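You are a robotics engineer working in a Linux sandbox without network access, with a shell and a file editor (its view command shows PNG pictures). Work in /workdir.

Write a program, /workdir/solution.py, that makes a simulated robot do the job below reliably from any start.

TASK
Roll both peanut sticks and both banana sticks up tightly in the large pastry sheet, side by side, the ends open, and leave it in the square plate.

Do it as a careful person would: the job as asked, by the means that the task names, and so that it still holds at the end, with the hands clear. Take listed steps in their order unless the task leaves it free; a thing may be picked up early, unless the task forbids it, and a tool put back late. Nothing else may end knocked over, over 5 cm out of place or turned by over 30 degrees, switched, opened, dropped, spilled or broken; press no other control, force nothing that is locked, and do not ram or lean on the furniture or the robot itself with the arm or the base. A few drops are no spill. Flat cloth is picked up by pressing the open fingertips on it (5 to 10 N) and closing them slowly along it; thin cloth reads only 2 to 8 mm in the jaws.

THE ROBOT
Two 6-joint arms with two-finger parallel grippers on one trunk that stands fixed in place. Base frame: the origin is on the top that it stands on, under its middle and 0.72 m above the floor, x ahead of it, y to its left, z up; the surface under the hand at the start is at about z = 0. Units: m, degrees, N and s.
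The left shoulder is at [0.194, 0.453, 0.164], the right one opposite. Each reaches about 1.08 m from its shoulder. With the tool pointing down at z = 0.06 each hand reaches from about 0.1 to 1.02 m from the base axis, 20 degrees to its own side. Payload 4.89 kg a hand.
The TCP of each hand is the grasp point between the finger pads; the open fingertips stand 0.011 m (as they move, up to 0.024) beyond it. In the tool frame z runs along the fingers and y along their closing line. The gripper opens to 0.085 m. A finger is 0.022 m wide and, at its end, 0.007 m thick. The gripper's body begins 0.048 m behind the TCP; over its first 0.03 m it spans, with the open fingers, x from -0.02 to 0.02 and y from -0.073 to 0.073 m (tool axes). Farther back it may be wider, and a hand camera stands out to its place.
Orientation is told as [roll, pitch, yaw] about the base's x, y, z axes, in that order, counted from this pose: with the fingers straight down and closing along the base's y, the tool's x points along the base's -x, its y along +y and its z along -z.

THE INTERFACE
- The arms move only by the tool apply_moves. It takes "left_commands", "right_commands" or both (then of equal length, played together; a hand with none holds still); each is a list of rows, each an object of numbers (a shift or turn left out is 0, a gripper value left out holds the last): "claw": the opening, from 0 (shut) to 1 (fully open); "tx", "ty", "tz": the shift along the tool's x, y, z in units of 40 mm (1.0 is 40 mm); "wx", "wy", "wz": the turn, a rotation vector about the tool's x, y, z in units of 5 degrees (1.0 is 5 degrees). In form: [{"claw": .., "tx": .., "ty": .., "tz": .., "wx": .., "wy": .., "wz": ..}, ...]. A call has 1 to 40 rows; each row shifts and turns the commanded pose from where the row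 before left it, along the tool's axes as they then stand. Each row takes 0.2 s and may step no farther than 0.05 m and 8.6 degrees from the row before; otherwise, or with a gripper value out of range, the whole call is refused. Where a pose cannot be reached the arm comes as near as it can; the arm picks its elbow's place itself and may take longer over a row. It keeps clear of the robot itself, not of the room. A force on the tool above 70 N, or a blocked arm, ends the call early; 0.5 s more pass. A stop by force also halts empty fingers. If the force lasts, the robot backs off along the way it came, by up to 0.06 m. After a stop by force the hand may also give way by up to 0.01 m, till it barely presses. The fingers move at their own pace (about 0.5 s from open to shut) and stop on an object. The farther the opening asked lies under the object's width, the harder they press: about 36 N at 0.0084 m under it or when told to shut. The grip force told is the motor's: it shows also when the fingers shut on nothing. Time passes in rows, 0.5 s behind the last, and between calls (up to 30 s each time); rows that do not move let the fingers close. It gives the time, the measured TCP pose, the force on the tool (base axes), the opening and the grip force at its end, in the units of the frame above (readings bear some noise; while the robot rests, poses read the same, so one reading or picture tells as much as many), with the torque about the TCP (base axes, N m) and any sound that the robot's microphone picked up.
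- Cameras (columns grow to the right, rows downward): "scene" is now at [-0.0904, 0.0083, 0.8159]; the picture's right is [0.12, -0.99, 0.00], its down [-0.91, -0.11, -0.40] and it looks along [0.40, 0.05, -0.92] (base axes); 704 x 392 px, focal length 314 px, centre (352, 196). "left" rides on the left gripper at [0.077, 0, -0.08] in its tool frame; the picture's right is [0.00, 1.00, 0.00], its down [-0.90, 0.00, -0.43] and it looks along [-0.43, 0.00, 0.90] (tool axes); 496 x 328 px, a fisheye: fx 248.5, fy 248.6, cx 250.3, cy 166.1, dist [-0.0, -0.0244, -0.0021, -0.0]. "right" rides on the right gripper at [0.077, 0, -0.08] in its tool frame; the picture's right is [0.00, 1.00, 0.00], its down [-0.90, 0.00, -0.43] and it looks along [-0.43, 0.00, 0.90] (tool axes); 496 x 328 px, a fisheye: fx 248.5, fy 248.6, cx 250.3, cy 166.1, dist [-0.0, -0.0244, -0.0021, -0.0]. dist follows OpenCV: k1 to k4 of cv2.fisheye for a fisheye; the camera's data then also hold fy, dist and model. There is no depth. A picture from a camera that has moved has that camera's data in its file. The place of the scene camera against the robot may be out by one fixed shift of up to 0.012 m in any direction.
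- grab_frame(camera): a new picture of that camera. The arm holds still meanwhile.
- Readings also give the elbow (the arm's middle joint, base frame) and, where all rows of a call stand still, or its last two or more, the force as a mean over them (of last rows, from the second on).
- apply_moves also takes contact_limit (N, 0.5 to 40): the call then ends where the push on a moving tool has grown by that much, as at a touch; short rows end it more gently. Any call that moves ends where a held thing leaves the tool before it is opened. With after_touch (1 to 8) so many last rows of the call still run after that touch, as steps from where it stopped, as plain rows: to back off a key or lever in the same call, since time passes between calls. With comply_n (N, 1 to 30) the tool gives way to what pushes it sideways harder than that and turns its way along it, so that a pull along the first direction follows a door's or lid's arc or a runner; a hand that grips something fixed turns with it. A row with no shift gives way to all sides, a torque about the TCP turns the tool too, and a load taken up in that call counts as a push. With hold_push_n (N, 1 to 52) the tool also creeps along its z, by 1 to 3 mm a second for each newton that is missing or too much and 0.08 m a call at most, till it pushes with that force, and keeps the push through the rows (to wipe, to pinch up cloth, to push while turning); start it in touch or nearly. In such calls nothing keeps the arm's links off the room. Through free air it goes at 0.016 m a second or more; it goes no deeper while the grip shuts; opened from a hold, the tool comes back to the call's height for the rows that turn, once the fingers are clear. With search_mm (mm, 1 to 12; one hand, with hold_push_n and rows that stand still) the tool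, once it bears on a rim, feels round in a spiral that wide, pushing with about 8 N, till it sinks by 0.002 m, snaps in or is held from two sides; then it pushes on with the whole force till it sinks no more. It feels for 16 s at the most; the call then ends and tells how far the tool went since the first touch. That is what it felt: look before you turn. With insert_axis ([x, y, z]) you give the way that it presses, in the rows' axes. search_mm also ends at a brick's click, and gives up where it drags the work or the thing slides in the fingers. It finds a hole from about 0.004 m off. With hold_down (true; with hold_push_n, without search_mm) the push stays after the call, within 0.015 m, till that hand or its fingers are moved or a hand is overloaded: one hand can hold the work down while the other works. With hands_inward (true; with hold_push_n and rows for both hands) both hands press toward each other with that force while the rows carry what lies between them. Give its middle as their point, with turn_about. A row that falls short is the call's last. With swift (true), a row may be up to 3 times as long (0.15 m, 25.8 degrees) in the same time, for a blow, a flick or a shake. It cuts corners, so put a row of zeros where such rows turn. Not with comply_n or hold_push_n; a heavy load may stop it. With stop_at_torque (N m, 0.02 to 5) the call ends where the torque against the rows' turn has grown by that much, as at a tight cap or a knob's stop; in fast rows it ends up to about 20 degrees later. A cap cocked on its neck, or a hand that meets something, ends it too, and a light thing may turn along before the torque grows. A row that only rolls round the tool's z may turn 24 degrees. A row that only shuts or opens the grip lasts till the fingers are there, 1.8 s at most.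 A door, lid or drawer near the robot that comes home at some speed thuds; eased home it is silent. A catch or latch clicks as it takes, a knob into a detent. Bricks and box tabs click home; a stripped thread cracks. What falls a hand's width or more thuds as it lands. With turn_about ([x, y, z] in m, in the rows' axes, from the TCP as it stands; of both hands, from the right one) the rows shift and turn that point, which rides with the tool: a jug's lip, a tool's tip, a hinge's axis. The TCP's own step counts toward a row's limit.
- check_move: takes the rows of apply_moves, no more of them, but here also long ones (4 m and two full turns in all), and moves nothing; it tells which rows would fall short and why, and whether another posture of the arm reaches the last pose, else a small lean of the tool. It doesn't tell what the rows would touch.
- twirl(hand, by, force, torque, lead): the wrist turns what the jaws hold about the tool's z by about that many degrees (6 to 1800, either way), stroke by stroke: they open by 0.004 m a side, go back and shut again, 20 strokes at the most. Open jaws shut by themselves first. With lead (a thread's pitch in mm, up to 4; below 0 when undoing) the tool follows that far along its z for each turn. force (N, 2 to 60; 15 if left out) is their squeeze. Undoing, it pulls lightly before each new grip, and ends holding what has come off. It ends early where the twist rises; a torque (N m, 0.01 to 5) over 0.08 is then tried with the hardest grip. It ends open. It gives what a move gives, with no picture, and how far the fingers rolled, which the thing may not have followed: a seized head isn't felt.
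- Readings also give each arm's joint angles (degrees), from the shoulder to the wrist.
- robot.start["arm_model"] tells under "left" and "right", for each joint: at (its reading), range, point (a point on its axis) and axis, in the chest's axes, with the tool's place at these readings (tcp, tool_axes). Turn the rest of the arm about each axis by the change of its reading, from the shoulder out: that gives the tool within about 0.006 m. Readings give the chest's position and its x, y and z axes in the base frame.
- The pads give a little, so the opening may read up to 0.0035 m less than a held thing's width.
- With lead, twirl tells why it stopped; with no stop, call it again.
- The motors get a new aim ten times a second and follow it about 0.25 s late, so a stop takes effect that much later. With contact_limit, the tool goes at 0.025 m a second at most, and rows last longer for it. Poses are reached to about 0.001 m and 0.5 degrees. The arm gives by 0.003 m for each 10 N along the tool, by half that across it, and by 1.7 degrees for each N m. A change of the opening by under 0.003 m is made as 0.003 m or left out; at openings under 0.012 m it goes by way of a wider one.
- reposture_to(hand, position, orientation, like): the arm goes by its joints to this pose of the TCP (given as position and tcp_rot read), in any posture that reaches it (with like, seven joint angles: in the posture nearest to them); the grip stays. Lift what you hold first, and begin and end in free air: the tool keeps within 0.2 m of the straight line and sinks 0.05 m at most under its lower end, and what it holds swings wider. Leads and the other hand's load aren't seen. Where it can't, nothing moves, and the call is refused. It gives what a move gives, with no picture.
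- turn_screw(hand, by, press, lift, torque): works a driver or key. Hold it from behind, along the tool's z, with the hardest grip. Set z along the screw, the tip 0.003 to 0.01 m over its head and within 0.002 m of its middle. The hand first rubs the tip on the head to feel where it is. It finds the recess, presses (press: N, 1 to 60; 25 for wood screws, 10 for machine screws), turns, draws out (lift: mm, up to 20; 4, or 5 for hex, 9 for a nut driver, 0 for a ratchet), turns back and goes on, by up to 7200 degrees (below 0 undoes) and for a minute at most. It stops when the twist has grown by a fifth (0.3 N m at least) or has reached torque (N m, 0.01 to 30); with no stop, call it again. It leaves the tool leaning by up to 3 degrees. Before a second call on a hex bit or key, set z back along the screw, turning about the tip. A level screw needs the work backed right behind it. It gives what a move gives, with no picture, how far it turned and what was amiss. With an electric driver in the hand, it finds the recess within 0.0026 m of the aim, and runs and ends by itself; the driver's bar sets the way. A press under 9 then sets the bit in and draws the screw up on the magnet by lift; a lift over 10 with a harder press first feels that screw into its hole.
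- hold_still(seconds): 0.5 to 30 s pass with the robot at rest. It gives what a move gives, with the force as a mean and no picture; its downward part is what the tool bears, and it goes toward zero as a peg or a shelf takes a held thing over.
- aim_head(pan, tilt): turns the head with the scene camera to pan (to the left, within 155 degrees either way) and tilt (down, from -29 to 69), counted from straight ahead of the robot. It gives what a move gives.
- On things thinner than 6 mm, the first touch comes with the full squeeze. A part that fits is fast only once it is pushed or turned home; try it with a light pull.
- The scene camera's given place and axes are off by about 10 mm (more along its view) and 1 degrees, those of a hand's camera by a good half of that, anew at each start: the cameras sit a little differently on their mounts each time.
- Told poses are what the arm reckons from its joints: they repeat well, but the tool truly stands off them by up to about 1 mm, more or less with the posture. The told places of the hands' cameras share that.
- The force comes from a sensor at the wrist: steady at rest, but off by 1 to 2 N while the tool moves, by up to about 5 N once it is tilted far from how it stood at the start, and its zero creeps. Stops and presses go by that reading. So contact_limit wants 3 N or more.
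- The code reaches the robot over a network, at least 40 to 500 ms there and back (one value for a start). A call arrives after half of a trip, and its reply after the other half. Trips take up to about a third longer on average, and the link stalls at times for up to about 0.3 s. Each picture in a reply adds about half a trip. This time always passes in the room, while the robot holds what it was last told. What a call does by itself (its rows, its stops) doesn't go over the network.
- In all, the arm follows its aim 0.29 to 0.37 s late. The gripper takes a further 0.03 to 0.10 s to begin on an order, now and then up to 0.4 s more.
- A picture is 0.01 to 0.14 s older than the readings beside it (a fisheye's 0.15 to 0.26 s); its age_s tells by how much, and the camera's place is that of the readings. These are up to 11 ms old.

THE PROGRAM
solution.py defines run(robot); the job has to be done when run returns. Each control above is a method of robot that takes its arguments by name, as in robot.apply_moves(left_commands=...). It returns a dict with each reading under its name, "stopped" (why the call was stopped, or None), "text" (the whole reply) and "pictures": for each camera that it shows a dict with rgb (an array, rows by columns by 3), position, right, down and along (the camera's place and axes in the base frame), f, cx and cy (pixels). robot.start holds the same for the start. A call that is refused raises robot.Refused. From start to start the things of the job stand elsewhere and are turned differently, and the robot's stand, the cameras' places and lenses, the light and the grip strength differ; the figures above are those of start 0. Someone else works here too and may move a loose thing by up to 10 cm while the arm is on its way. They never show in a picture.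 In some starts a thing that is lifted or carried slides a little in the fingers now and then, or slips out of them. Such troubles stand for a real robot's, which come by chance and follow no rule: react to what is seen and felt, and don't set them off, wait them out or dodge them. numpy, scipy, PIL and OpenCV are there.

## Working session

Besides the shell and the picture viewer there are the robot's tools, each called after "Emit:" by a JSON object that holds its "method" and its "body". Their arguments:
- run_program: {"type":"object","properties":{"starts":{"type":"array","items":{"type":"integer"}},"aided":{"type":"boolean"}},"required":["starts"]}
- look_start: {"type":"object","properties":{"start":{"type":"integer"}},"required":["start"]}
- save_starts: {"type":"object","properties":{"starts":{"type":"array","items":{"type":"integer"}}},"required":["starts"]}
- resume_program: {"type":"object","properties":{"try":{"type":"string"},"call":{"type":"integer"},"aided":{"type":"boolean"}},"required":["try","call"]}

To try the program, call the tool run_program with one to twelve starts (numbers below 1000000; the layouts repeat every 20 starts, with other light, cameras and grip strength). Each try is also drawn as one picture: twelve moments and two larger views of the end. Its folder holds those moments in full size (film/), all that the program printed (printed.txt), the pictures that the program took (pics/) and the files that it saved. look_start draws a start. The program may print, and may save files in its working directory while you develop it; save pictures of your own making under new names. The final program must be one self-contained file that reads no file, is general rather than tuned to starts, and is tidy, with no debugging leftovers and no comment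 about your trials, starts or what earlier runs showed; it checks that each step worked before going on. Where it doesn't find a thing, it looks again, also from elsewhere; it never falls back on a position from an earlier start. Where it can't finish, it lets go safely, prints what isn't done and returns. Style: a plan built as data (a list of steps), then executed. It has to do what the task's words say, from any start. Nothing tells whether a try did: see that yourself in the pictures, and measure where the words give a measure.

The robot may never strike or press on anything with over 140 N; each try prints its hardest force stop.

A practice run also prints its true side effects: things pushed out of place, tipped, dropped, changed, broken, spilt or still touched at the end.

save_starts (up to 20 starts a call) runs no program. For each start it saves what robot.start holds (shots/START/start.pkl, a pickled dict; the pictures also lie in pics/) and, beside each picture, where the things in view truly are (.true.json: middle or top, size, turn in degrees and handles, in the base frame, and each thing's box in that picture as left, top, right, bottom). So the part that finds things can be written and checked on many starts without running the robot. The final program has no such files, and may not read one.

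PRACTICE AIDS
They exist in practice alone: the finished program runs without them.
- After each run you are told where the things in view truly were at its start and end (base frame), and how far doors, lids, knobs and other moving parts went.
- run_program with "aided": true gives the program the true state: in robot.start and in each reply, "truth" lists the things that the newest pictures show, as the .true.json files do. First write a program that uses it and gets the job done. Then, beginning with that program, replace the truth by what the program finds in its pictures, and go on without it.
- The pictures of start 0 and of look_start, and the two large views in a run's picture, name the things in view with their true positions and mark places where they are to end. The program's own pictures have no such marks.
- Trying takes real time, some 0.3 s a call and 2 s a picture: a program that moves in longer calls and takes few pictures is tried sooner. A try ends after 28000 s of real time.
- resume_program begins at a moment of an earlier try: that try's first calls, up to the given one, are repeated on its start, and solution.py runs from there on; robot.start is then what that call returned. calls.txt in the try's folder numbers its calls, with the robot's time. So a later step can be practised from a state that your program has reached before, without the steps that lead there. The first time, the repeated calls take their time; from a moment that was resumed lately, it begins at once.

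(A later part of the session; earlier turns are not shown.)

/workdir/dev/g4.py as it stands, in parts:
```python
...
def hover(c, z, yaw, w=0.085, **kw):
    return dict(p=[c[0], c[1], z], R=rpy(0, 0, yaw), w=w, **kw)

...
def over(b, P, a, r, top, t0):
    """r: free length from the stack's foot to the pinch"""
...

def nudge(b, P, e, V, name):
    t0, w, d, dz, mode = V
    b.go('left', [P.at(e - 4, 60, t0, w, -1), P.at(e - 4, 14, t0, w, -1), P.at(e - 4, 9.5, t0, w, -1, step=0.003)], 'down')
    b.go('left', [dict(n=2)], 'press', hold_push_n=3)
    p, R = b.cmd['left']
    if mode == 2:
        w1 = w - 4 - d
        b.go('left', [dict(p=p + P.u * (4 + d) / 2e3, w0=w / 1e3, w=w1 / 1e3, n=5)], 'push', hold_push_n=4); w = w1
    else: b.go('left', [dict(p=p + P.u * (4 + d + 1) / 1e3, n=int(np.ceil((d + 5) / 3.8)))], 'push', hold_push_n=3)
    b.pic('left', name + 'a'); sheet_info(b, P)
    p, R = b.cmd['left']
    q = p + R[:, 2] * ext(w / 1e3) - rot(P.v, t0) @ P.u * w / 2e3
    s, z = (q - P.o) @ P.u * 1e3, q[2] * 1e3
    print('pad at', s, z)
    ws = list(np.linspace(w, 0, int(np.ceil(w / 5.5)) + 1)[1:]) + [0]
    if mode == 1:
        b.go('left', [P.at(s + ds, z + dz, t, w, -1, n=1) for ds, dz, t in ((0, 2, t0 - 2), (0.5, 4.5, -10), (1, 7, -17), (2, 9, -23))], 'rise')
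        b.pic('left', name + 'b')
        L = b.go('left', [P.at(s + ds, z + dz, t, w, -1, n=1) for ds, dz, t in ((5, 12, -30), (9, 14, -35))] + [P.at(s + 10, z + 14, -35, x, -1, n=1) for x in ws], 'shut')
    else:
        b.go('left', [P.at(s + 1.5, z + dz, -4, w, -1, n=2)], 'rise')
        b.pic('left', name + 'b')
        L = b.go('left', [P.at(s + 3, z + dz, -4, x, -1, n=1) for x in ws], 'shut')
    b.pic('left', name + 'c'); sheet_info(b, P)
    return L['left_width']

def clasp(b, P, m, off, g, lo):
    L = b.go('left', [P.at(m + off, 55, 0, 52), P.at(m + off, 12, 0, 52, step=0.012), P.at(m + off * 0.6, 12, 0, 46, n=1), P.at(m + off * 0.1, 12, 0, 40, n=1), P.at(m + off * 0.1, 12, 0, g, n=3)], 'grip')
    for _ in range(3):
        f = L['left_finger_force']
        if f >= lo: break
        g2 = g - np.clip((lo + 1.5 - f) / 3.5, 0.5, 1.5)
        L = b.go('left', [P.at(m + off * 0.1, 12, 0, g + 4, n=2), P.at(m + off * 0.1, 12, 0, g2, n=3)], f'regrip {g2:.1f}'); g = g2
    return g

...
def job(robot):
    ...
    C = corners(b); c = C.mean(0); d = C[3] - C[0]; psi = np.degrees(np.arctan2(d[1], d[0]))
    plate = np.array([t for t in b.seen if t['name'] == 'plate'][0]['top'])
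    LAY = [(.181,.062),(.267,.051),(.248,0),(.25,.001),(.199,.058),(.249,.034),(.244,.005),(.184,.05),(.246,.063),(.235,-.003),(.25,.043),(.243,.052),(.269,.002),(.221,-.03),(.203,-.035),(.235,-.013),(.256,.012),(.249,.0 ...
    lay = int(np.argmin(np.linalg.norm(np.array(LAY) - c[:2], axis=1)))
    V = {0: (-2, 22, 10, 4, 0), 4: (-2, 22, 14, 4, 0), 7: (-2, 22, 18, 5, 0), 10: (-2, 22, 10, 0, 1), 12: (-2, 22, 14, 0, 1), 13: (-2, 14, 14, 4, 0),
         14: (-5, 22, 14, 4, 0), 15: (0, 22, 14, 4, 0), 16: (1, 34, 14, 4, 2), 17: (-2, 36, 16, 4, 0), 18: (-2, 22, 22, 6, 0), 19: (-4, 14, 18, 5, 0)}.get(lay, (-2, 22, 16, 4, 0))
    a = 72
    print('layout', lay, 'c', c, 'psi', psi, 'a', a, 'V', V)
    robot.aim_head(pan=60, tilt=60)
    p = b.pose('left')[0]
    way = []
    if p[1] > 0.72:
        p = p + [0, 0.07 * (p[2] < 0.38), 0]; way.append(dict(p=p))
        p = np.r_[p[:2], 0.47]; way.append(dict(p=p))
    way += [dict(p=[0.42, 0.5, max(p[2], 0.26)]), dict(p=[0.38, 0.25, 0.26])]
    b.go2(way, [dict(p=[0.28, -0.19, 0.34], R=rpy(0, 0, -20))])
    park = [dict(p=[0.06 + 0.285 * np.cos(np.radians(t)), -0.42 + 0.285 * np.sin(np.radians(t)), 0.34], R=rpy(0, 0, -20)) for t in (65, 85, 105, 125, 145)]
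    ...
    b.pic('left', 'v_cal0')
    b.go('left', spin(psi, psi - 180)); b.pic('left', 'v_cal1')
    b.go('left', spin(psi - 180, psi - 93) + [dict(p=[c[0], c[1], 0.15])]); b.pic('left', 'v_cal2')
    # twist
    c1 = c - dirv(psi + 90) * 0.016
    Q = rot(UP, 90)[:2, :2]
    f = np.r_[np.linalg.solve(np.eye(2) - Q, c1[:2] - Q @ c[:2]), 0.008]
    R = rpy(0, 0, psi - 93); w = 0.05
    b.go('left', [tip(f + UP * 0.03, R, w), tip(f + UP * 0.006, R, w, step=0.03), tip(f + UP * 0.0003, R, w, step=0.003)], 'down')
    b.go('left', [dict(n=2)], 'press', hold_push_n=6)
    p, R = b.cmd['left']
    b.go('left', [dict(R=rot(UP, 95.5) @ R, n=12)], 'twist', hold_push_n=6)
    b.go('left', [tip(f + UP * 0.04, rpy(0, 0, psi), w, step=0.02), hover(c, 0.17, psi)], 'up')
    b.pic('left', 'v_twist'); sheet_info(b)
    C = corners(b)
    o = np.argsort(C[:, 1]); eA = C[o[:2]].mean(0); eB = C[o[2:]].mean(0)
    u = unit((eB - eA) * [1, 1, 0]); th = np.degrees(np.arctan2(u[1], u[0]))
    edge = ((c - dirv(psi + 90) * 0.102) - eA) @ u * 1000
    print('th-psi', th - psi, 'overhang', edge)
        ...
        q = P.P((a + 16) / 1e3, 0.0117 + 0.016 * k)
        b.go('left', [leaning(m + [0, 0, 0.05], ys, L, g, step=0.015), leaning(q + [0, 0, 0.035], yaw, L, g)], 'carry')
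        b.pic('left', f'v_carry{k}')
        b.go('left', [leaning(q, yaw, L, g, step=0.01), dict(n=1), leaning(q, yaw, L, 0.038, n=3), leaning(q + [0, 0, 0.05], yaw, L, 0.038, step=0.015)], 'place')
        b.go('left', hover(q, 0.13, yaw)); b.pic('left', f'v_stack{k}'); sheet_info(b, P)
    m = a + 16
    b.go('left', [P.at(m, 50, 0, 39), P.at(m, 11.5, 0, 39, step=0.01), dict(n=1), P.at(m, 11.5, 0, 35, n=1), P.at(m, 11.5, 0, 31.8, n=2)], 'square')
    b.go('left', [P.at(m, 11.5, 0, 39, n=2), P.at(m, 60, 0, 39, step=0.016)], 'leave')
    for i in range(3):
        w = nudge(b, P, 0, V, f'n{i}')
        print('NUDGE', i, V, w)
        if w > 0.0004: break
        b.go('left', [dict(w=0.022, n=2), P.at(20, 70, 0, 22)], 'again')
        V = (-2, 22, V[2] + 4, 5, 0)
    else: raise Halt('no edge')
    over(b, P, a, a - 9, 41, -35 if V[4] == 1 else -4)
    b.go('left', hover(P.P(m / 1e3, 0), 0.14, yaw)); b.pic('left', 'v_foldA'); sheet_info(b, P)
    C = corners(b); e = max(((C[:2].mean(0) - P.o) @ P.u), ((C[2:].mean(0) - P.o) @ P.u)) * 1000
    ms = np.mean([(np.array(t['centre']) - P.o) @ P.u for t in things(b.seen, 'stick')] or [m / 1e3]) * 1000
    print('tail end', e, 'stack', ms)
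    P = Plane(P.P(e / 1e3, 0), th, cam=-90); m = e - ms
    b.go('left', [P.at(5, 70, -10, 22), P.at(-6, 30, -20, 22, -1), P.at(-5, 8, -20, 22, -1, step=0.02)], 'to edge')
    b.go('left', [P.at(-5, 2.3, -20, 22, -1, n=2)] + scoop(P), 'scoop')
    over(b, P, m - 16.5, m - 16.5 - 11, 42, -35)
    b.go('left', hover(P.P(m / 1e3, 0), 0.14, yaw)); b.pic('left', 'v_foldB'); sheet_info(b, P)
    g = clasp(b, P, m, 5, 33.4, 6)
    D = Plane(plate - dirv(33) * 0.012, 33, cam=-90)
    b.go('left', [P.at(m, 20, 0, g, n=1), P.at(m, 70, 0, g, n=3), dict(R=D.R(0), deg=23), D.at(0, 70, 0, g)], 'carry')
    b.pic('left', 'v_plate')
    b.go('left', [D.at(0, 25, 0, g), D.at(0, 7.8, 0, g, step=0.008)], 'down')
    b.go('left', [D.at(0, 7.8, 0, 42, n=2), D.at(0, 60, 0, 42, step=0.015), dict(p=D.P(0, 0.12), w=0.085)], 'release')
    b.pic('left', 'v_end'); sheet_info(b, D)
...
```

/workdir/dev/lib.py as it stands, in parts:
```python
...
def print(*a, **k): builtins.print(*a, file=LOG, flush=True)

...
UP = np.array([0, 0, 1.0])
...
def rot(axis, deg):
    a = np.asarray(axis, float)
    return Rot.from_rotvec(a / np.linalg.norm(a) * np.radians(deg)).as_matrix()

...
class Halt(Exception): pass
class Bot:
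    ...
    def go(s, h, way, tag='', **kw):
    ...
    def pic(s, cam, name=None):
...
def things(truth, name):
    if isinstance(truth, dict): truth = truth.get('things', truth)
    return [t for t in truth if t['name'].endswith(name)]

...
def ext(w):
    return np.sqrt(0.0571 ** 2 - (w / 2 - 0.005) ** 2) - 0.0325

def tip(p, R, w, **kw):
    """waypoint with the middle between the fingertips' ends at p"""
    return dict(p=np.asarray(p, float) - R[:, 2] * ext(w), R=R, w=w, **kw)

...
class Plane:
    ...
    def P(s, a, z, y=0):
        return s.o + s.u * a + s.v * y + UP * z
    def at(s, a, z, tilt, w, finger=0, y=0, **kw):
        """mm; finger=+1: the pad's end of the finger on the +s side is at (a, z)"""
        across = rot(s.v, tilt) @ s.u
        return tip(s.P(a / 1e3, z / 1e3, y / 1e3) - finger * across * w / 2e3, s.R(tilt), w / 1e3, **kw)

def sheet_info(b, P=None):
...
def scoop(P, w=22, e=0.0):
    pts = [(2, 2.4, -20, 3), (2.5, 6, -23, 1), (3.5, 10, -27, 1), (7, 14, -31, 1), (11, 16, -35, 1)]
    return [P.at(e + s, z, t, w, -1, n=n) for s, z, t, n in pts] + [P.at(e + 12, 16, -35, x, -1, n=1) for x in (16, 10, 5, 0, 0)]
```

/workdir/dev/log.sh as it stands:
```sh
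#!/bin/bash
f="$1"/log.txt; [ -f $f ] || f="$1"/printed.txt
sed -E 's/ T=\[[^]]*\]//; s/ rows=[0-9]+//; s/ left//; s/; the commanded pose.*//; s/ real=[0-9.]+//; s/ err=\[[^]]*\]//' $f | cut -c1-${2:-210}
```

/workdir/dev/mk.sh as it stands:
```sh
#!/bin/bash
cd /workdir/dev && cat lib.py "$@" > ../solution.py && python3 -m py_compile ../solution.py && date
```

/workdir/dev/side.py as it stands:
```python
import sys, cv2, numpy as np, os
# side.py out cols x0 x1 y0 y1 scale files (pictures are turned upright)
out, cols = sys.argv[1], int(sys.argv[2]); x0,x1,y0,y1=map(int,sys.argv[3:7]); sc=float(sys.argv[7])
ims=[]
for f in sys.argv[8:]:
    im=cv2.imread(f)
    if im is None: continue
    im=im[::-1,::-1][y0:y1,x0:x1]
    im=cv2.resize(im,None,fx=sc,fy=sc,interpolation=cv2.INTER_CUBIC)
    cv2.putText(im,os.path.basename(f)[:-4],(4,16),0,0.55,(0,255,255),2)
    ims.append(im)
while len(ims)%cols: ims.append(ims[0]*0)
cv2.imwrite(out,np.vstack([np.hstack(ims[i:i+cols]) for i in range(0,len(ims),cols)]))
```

View /tmp/a.png

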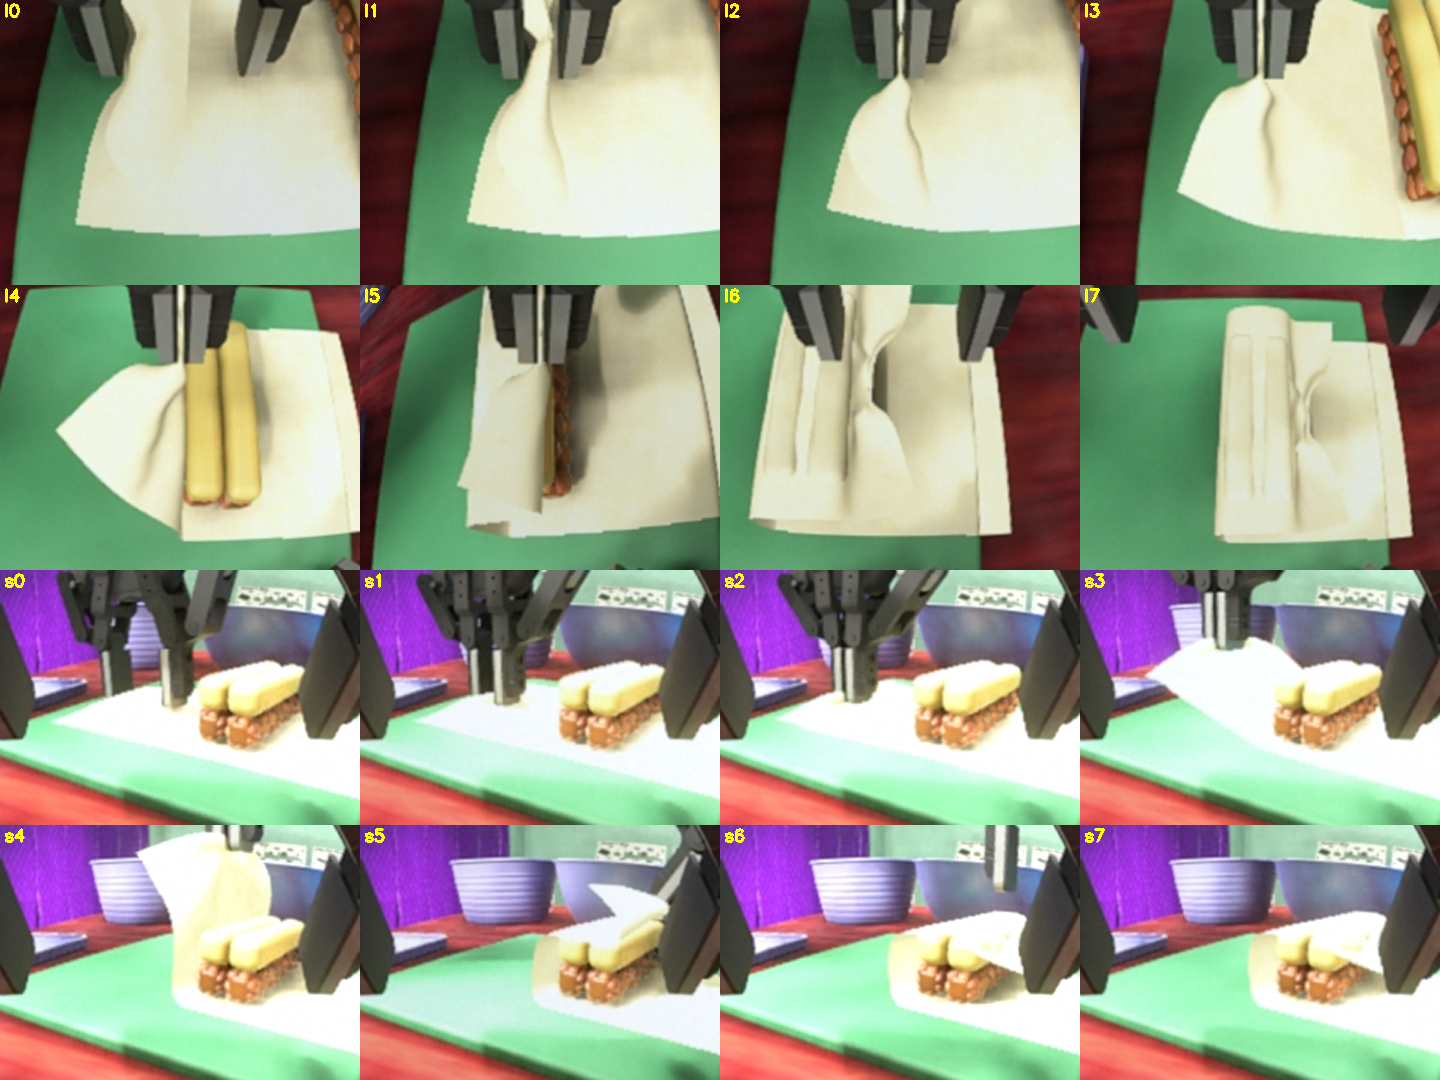

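```bash
cd /workdir && for s in 6 9 11; do echo == $s; dev/log.sh runs/024_start$s 150 | grep -E "^    " | tail -4 | sed -E "s/, -?[0-9.]+, [0-9]+\)/)/g"; done; rm -f /tmp/v/*; for s in 6 9 11; do for k in v_foldB v_end s50; do cp runs/024_start$s/$k.png /tmp/v/${s}_$k.png 2>/dev/null; done; done; for s in 15 18; do cp runs/026_start$s/s50.png /tmp/v/${s}_s50.png;  cp runs/026_start$s/v_end.png /tmp/v/${s}_v_end.png; done; cd /tmp/v; ls; python3 /workdir/dev/side.py /tmp/a.png 5 140 360 60 260 1.5 *.png
```

```text
== 6
    sheet [[-11, -64, 36], [-18, 57, 35], [27, 64, 27], [31, -59, 20]] top 0.041 open 0.28
     [('p', -7, 0, 13), ('p', 9, -1, 13), ('b', -8, -1, 29), ('b', 9, -1, 29)]
    sheet [[-11, -64, 36], [-18, 57, 35], [27, 64, 27], [31, -59, 20]] top 0.041 open 0.28
     [('p', -7, 0, 13), ('p', 9, -1, 13), ('b', -8, -1, 29), ('b', 9, -1, 29)]
== 9
    sheet [[-7, -64, 39], [-7, 59, 35], [26, 64, 16], [31, -59, 11]] top 0.041 open 0.27
     [('p', -9, -2, 13), ('p', 7, 0, 13), ('b', -9, -2, 29), ('b', 8, -1, 29)]
    sheet [[-7, -64, 39], [-7, 59, 35], [26, 64, 16], [31, -59, 11]] top 0.041 open 0.27
     [('p', -9, -2, 13), ('p', 7, 0, 13), ('b', -9, -2, 29), ('b', 8, -1, 29)]
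== 11
    sheet [[-5, -64, 41], [-15, 57, 36], [25, 63, 18], [36, -61, 17]] top 0.043 open 0.27
     [('p', -9, 3, 13), ('p', 8, 3, 13), ('b', -8, 0, 29), ('b', 9, -1, 29)]
    sheet [[-5, -64, 41], [-15, 57, 36], [25, 63, 18], [36, -61, 17]] top 0.043 open 0.27
     [('p', -9, 3, 13), ('p', 8, 3, 13), ('b', -8, 0, 29), ('b', 9, -1, 29)]
11_s50.png
11_v_end.png
11_v_foldB.png
15_s50.png
15_v_end.png
18_s50.png
18_v_end.png
6_s50.png
6_v_end.png
6_v_foldB.png
9_s50.png
9_v_end.png
9_v_foldB.png
```

View /tmp/a.png

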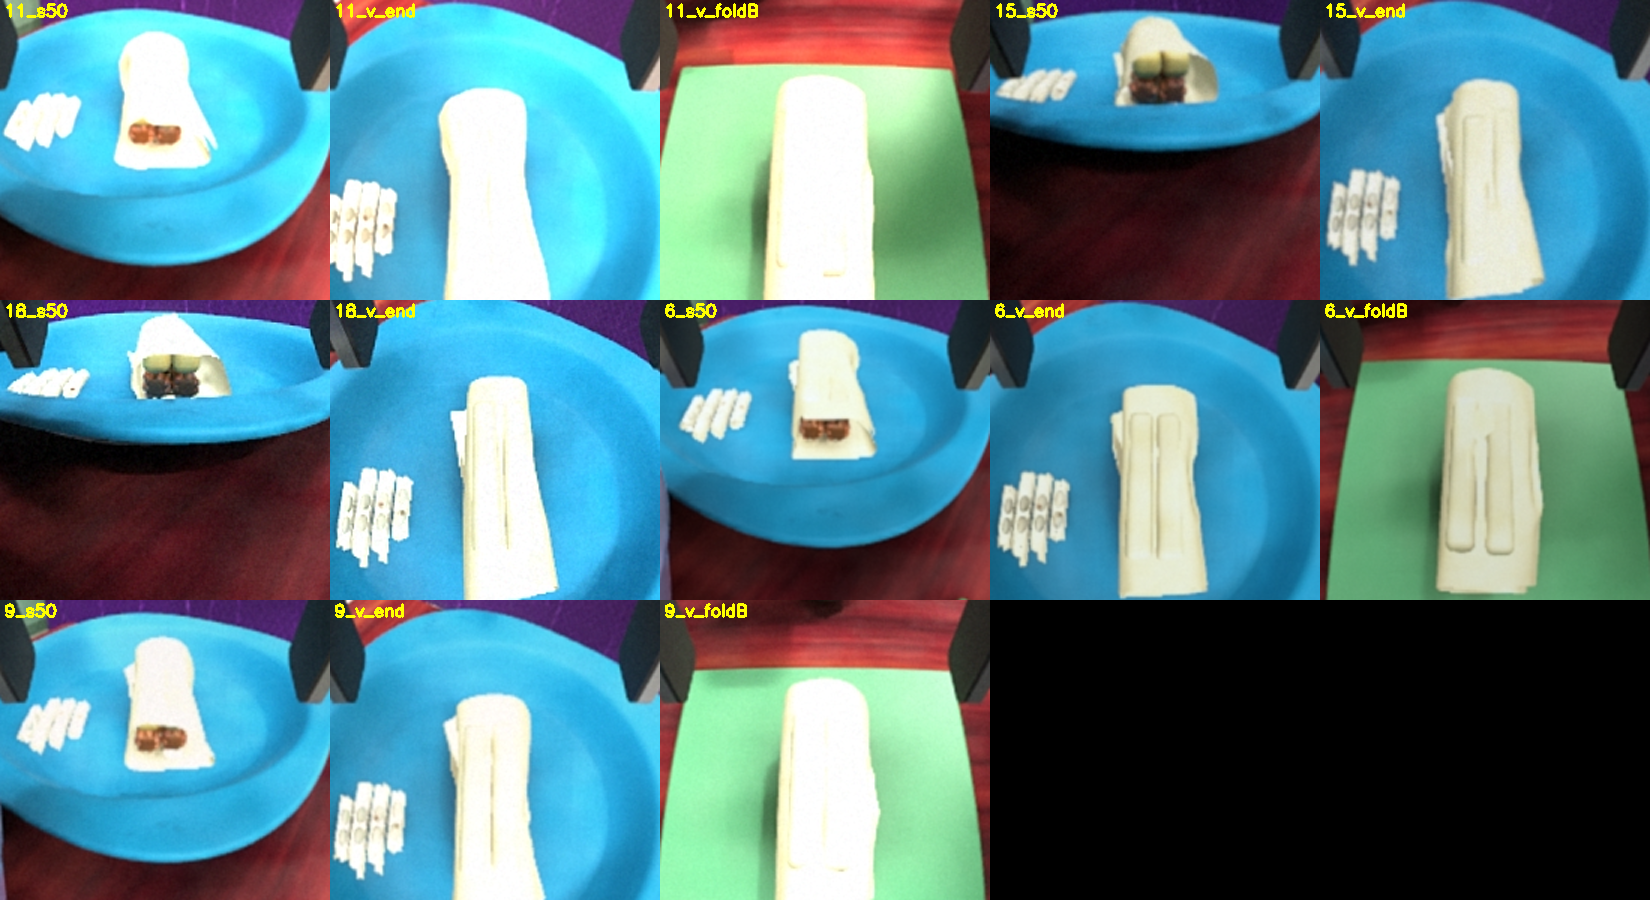

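```bash
cd /workdir && python3 - <<'E'
s=open('dev/g4.py').read()
i=s.index('def nudge('); j=s.index('def clasp(')
s=s[:i]+'''def nudge(b, P, e, d, sp, name):
    t0, w = -4, 40
    b.go('left', [P.at(e - 4, 60, t0, w, -1), P.at(e - 4, 14, t0, w, -1), P.at(e - 4, 8.5, t0, w, -1, step=0.003)], 'down')
    b.go('left', [dict(n=3)], 'press', hold_push_n=3)
    p, R = b.cmd['left']
    q = p + R[:, 2] * ext(w / 1e3) - rot(P.v, t0) @ P.u * w / 2e3
    s, z = (q - P.o) @ P.u * 1e3, q[2] * 1e3
    print('pad at', s, z)
    b.go('left', [dict(p=p + P.u * (e + d + 1 - s) / 1e3, n=4)], 'push', hold_push_n=3)
    b.go('left', [P.at(e + d + 1, z + 1.5, t0, w, -1, n=1)], 'ease')
    b.pic('left', name + 'a'); sheet_info(b, P)
    L = b.go('left', [P.at(e + d + 2, z + 1.5, -3, 30, -1, n=1), P.at(e + d + 4, z + 1.5, -2, 20, -1, n=1), P.at(e + d + 6, z + 1.5, -1, 12, -1, n=1)] + [P.at(e + sp - x * 0.6, z + 1.5, 0, x, -1, n=1) for x in (7, 3, 0, 0)], 'shut')
    b.pic('left', name + 'c'); sheet_info(b, P)
    return L['left_width']

'''+s[j:]
i=s.index('    V = {'); j=s.index("    robot.aim_head")
s=s[:i]+'''    a, iron = {0: (70, 0), 4: (74, 1), 7: (78, 0), 10: (70, 1), 12: (74, 0), 13: (78, 1), 14: (70, 0), 15: (74, 1), 16: (78, 0), 17: (70, 1), 18: (74, 0), 19: (78, 1)}.get(lay, (74, 1))
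    print('layout', lay, 'c', c, 'psi', psi, 'a', a, 'iron', iron)
'''+s[j:]
s=s.replace("""tip(f + UP * 0.0003, R, w, step=0.003)], 'down')
    b.go('left', [dict(n=2)], 'press', hold_push_n=6)
""","""tip(f - UP * 0.0007, R, w, n=2)], 'down')
""")
i=s.index("    for i in range(3):\n        w = nudge"); j=s.index("    b.go('left', hover(P.P(m / 1e3, 0), 0.14, yaw)); b.pic('left', 'v_foldA')")
s=s[:i]+'''    for i in range(2):
        sp = 22 + 4 * i
        w = nudge(b, P, 0, 10 + 4 * i, sp, f'n{i}')
        print('NUDGE', i, w)
        if w > 0.0004: break
        b.go('left', [dict(w=0.022, n=2), P.at(20, 70, 0, 22)], 'again')
    else: raise Halt('no edge')
    over(b, P, a, a - sp, 41, 0)
    if iron:
        b.pic('left', 'v_iron'); sheet_info(b, P)
        b.go('left', [P.at(a - 2, 56, 0, 40, -1, n=2), P.at(a + 4, 44.5, 0, 40, -1, n=2), P.at(a + 34, 44, 0, 40, -1, n=5), P.at(a + 34, 60, 0, 40, -1, n=1)], 'iron')
'''+s[j:]
s=s.replace("""    ms = np.mean([(np.array(t['centre']) - P.o) @ P.u for t in things(b.seen, 'stick')] or [m / 1e3]) * 1000
""","""    ms = m + e - 198
""")
s=s.replace("    b.go('left', [P.at(-5, 2.3, -20, 22, -1, n=2)] + scoop(P), 'scoop')\n","    if b.go('left', [P.at(-5, 2.3, -20, 22, -1, n=2)] + scoop(P), 'scoop')['left_width'] < 0.0004: raise Halt('scoop')\n")
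open('dev/g5.py','w').write(s)
E
dev/mk.sh g5.py
```

```text
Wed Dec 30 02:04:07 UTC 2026
```

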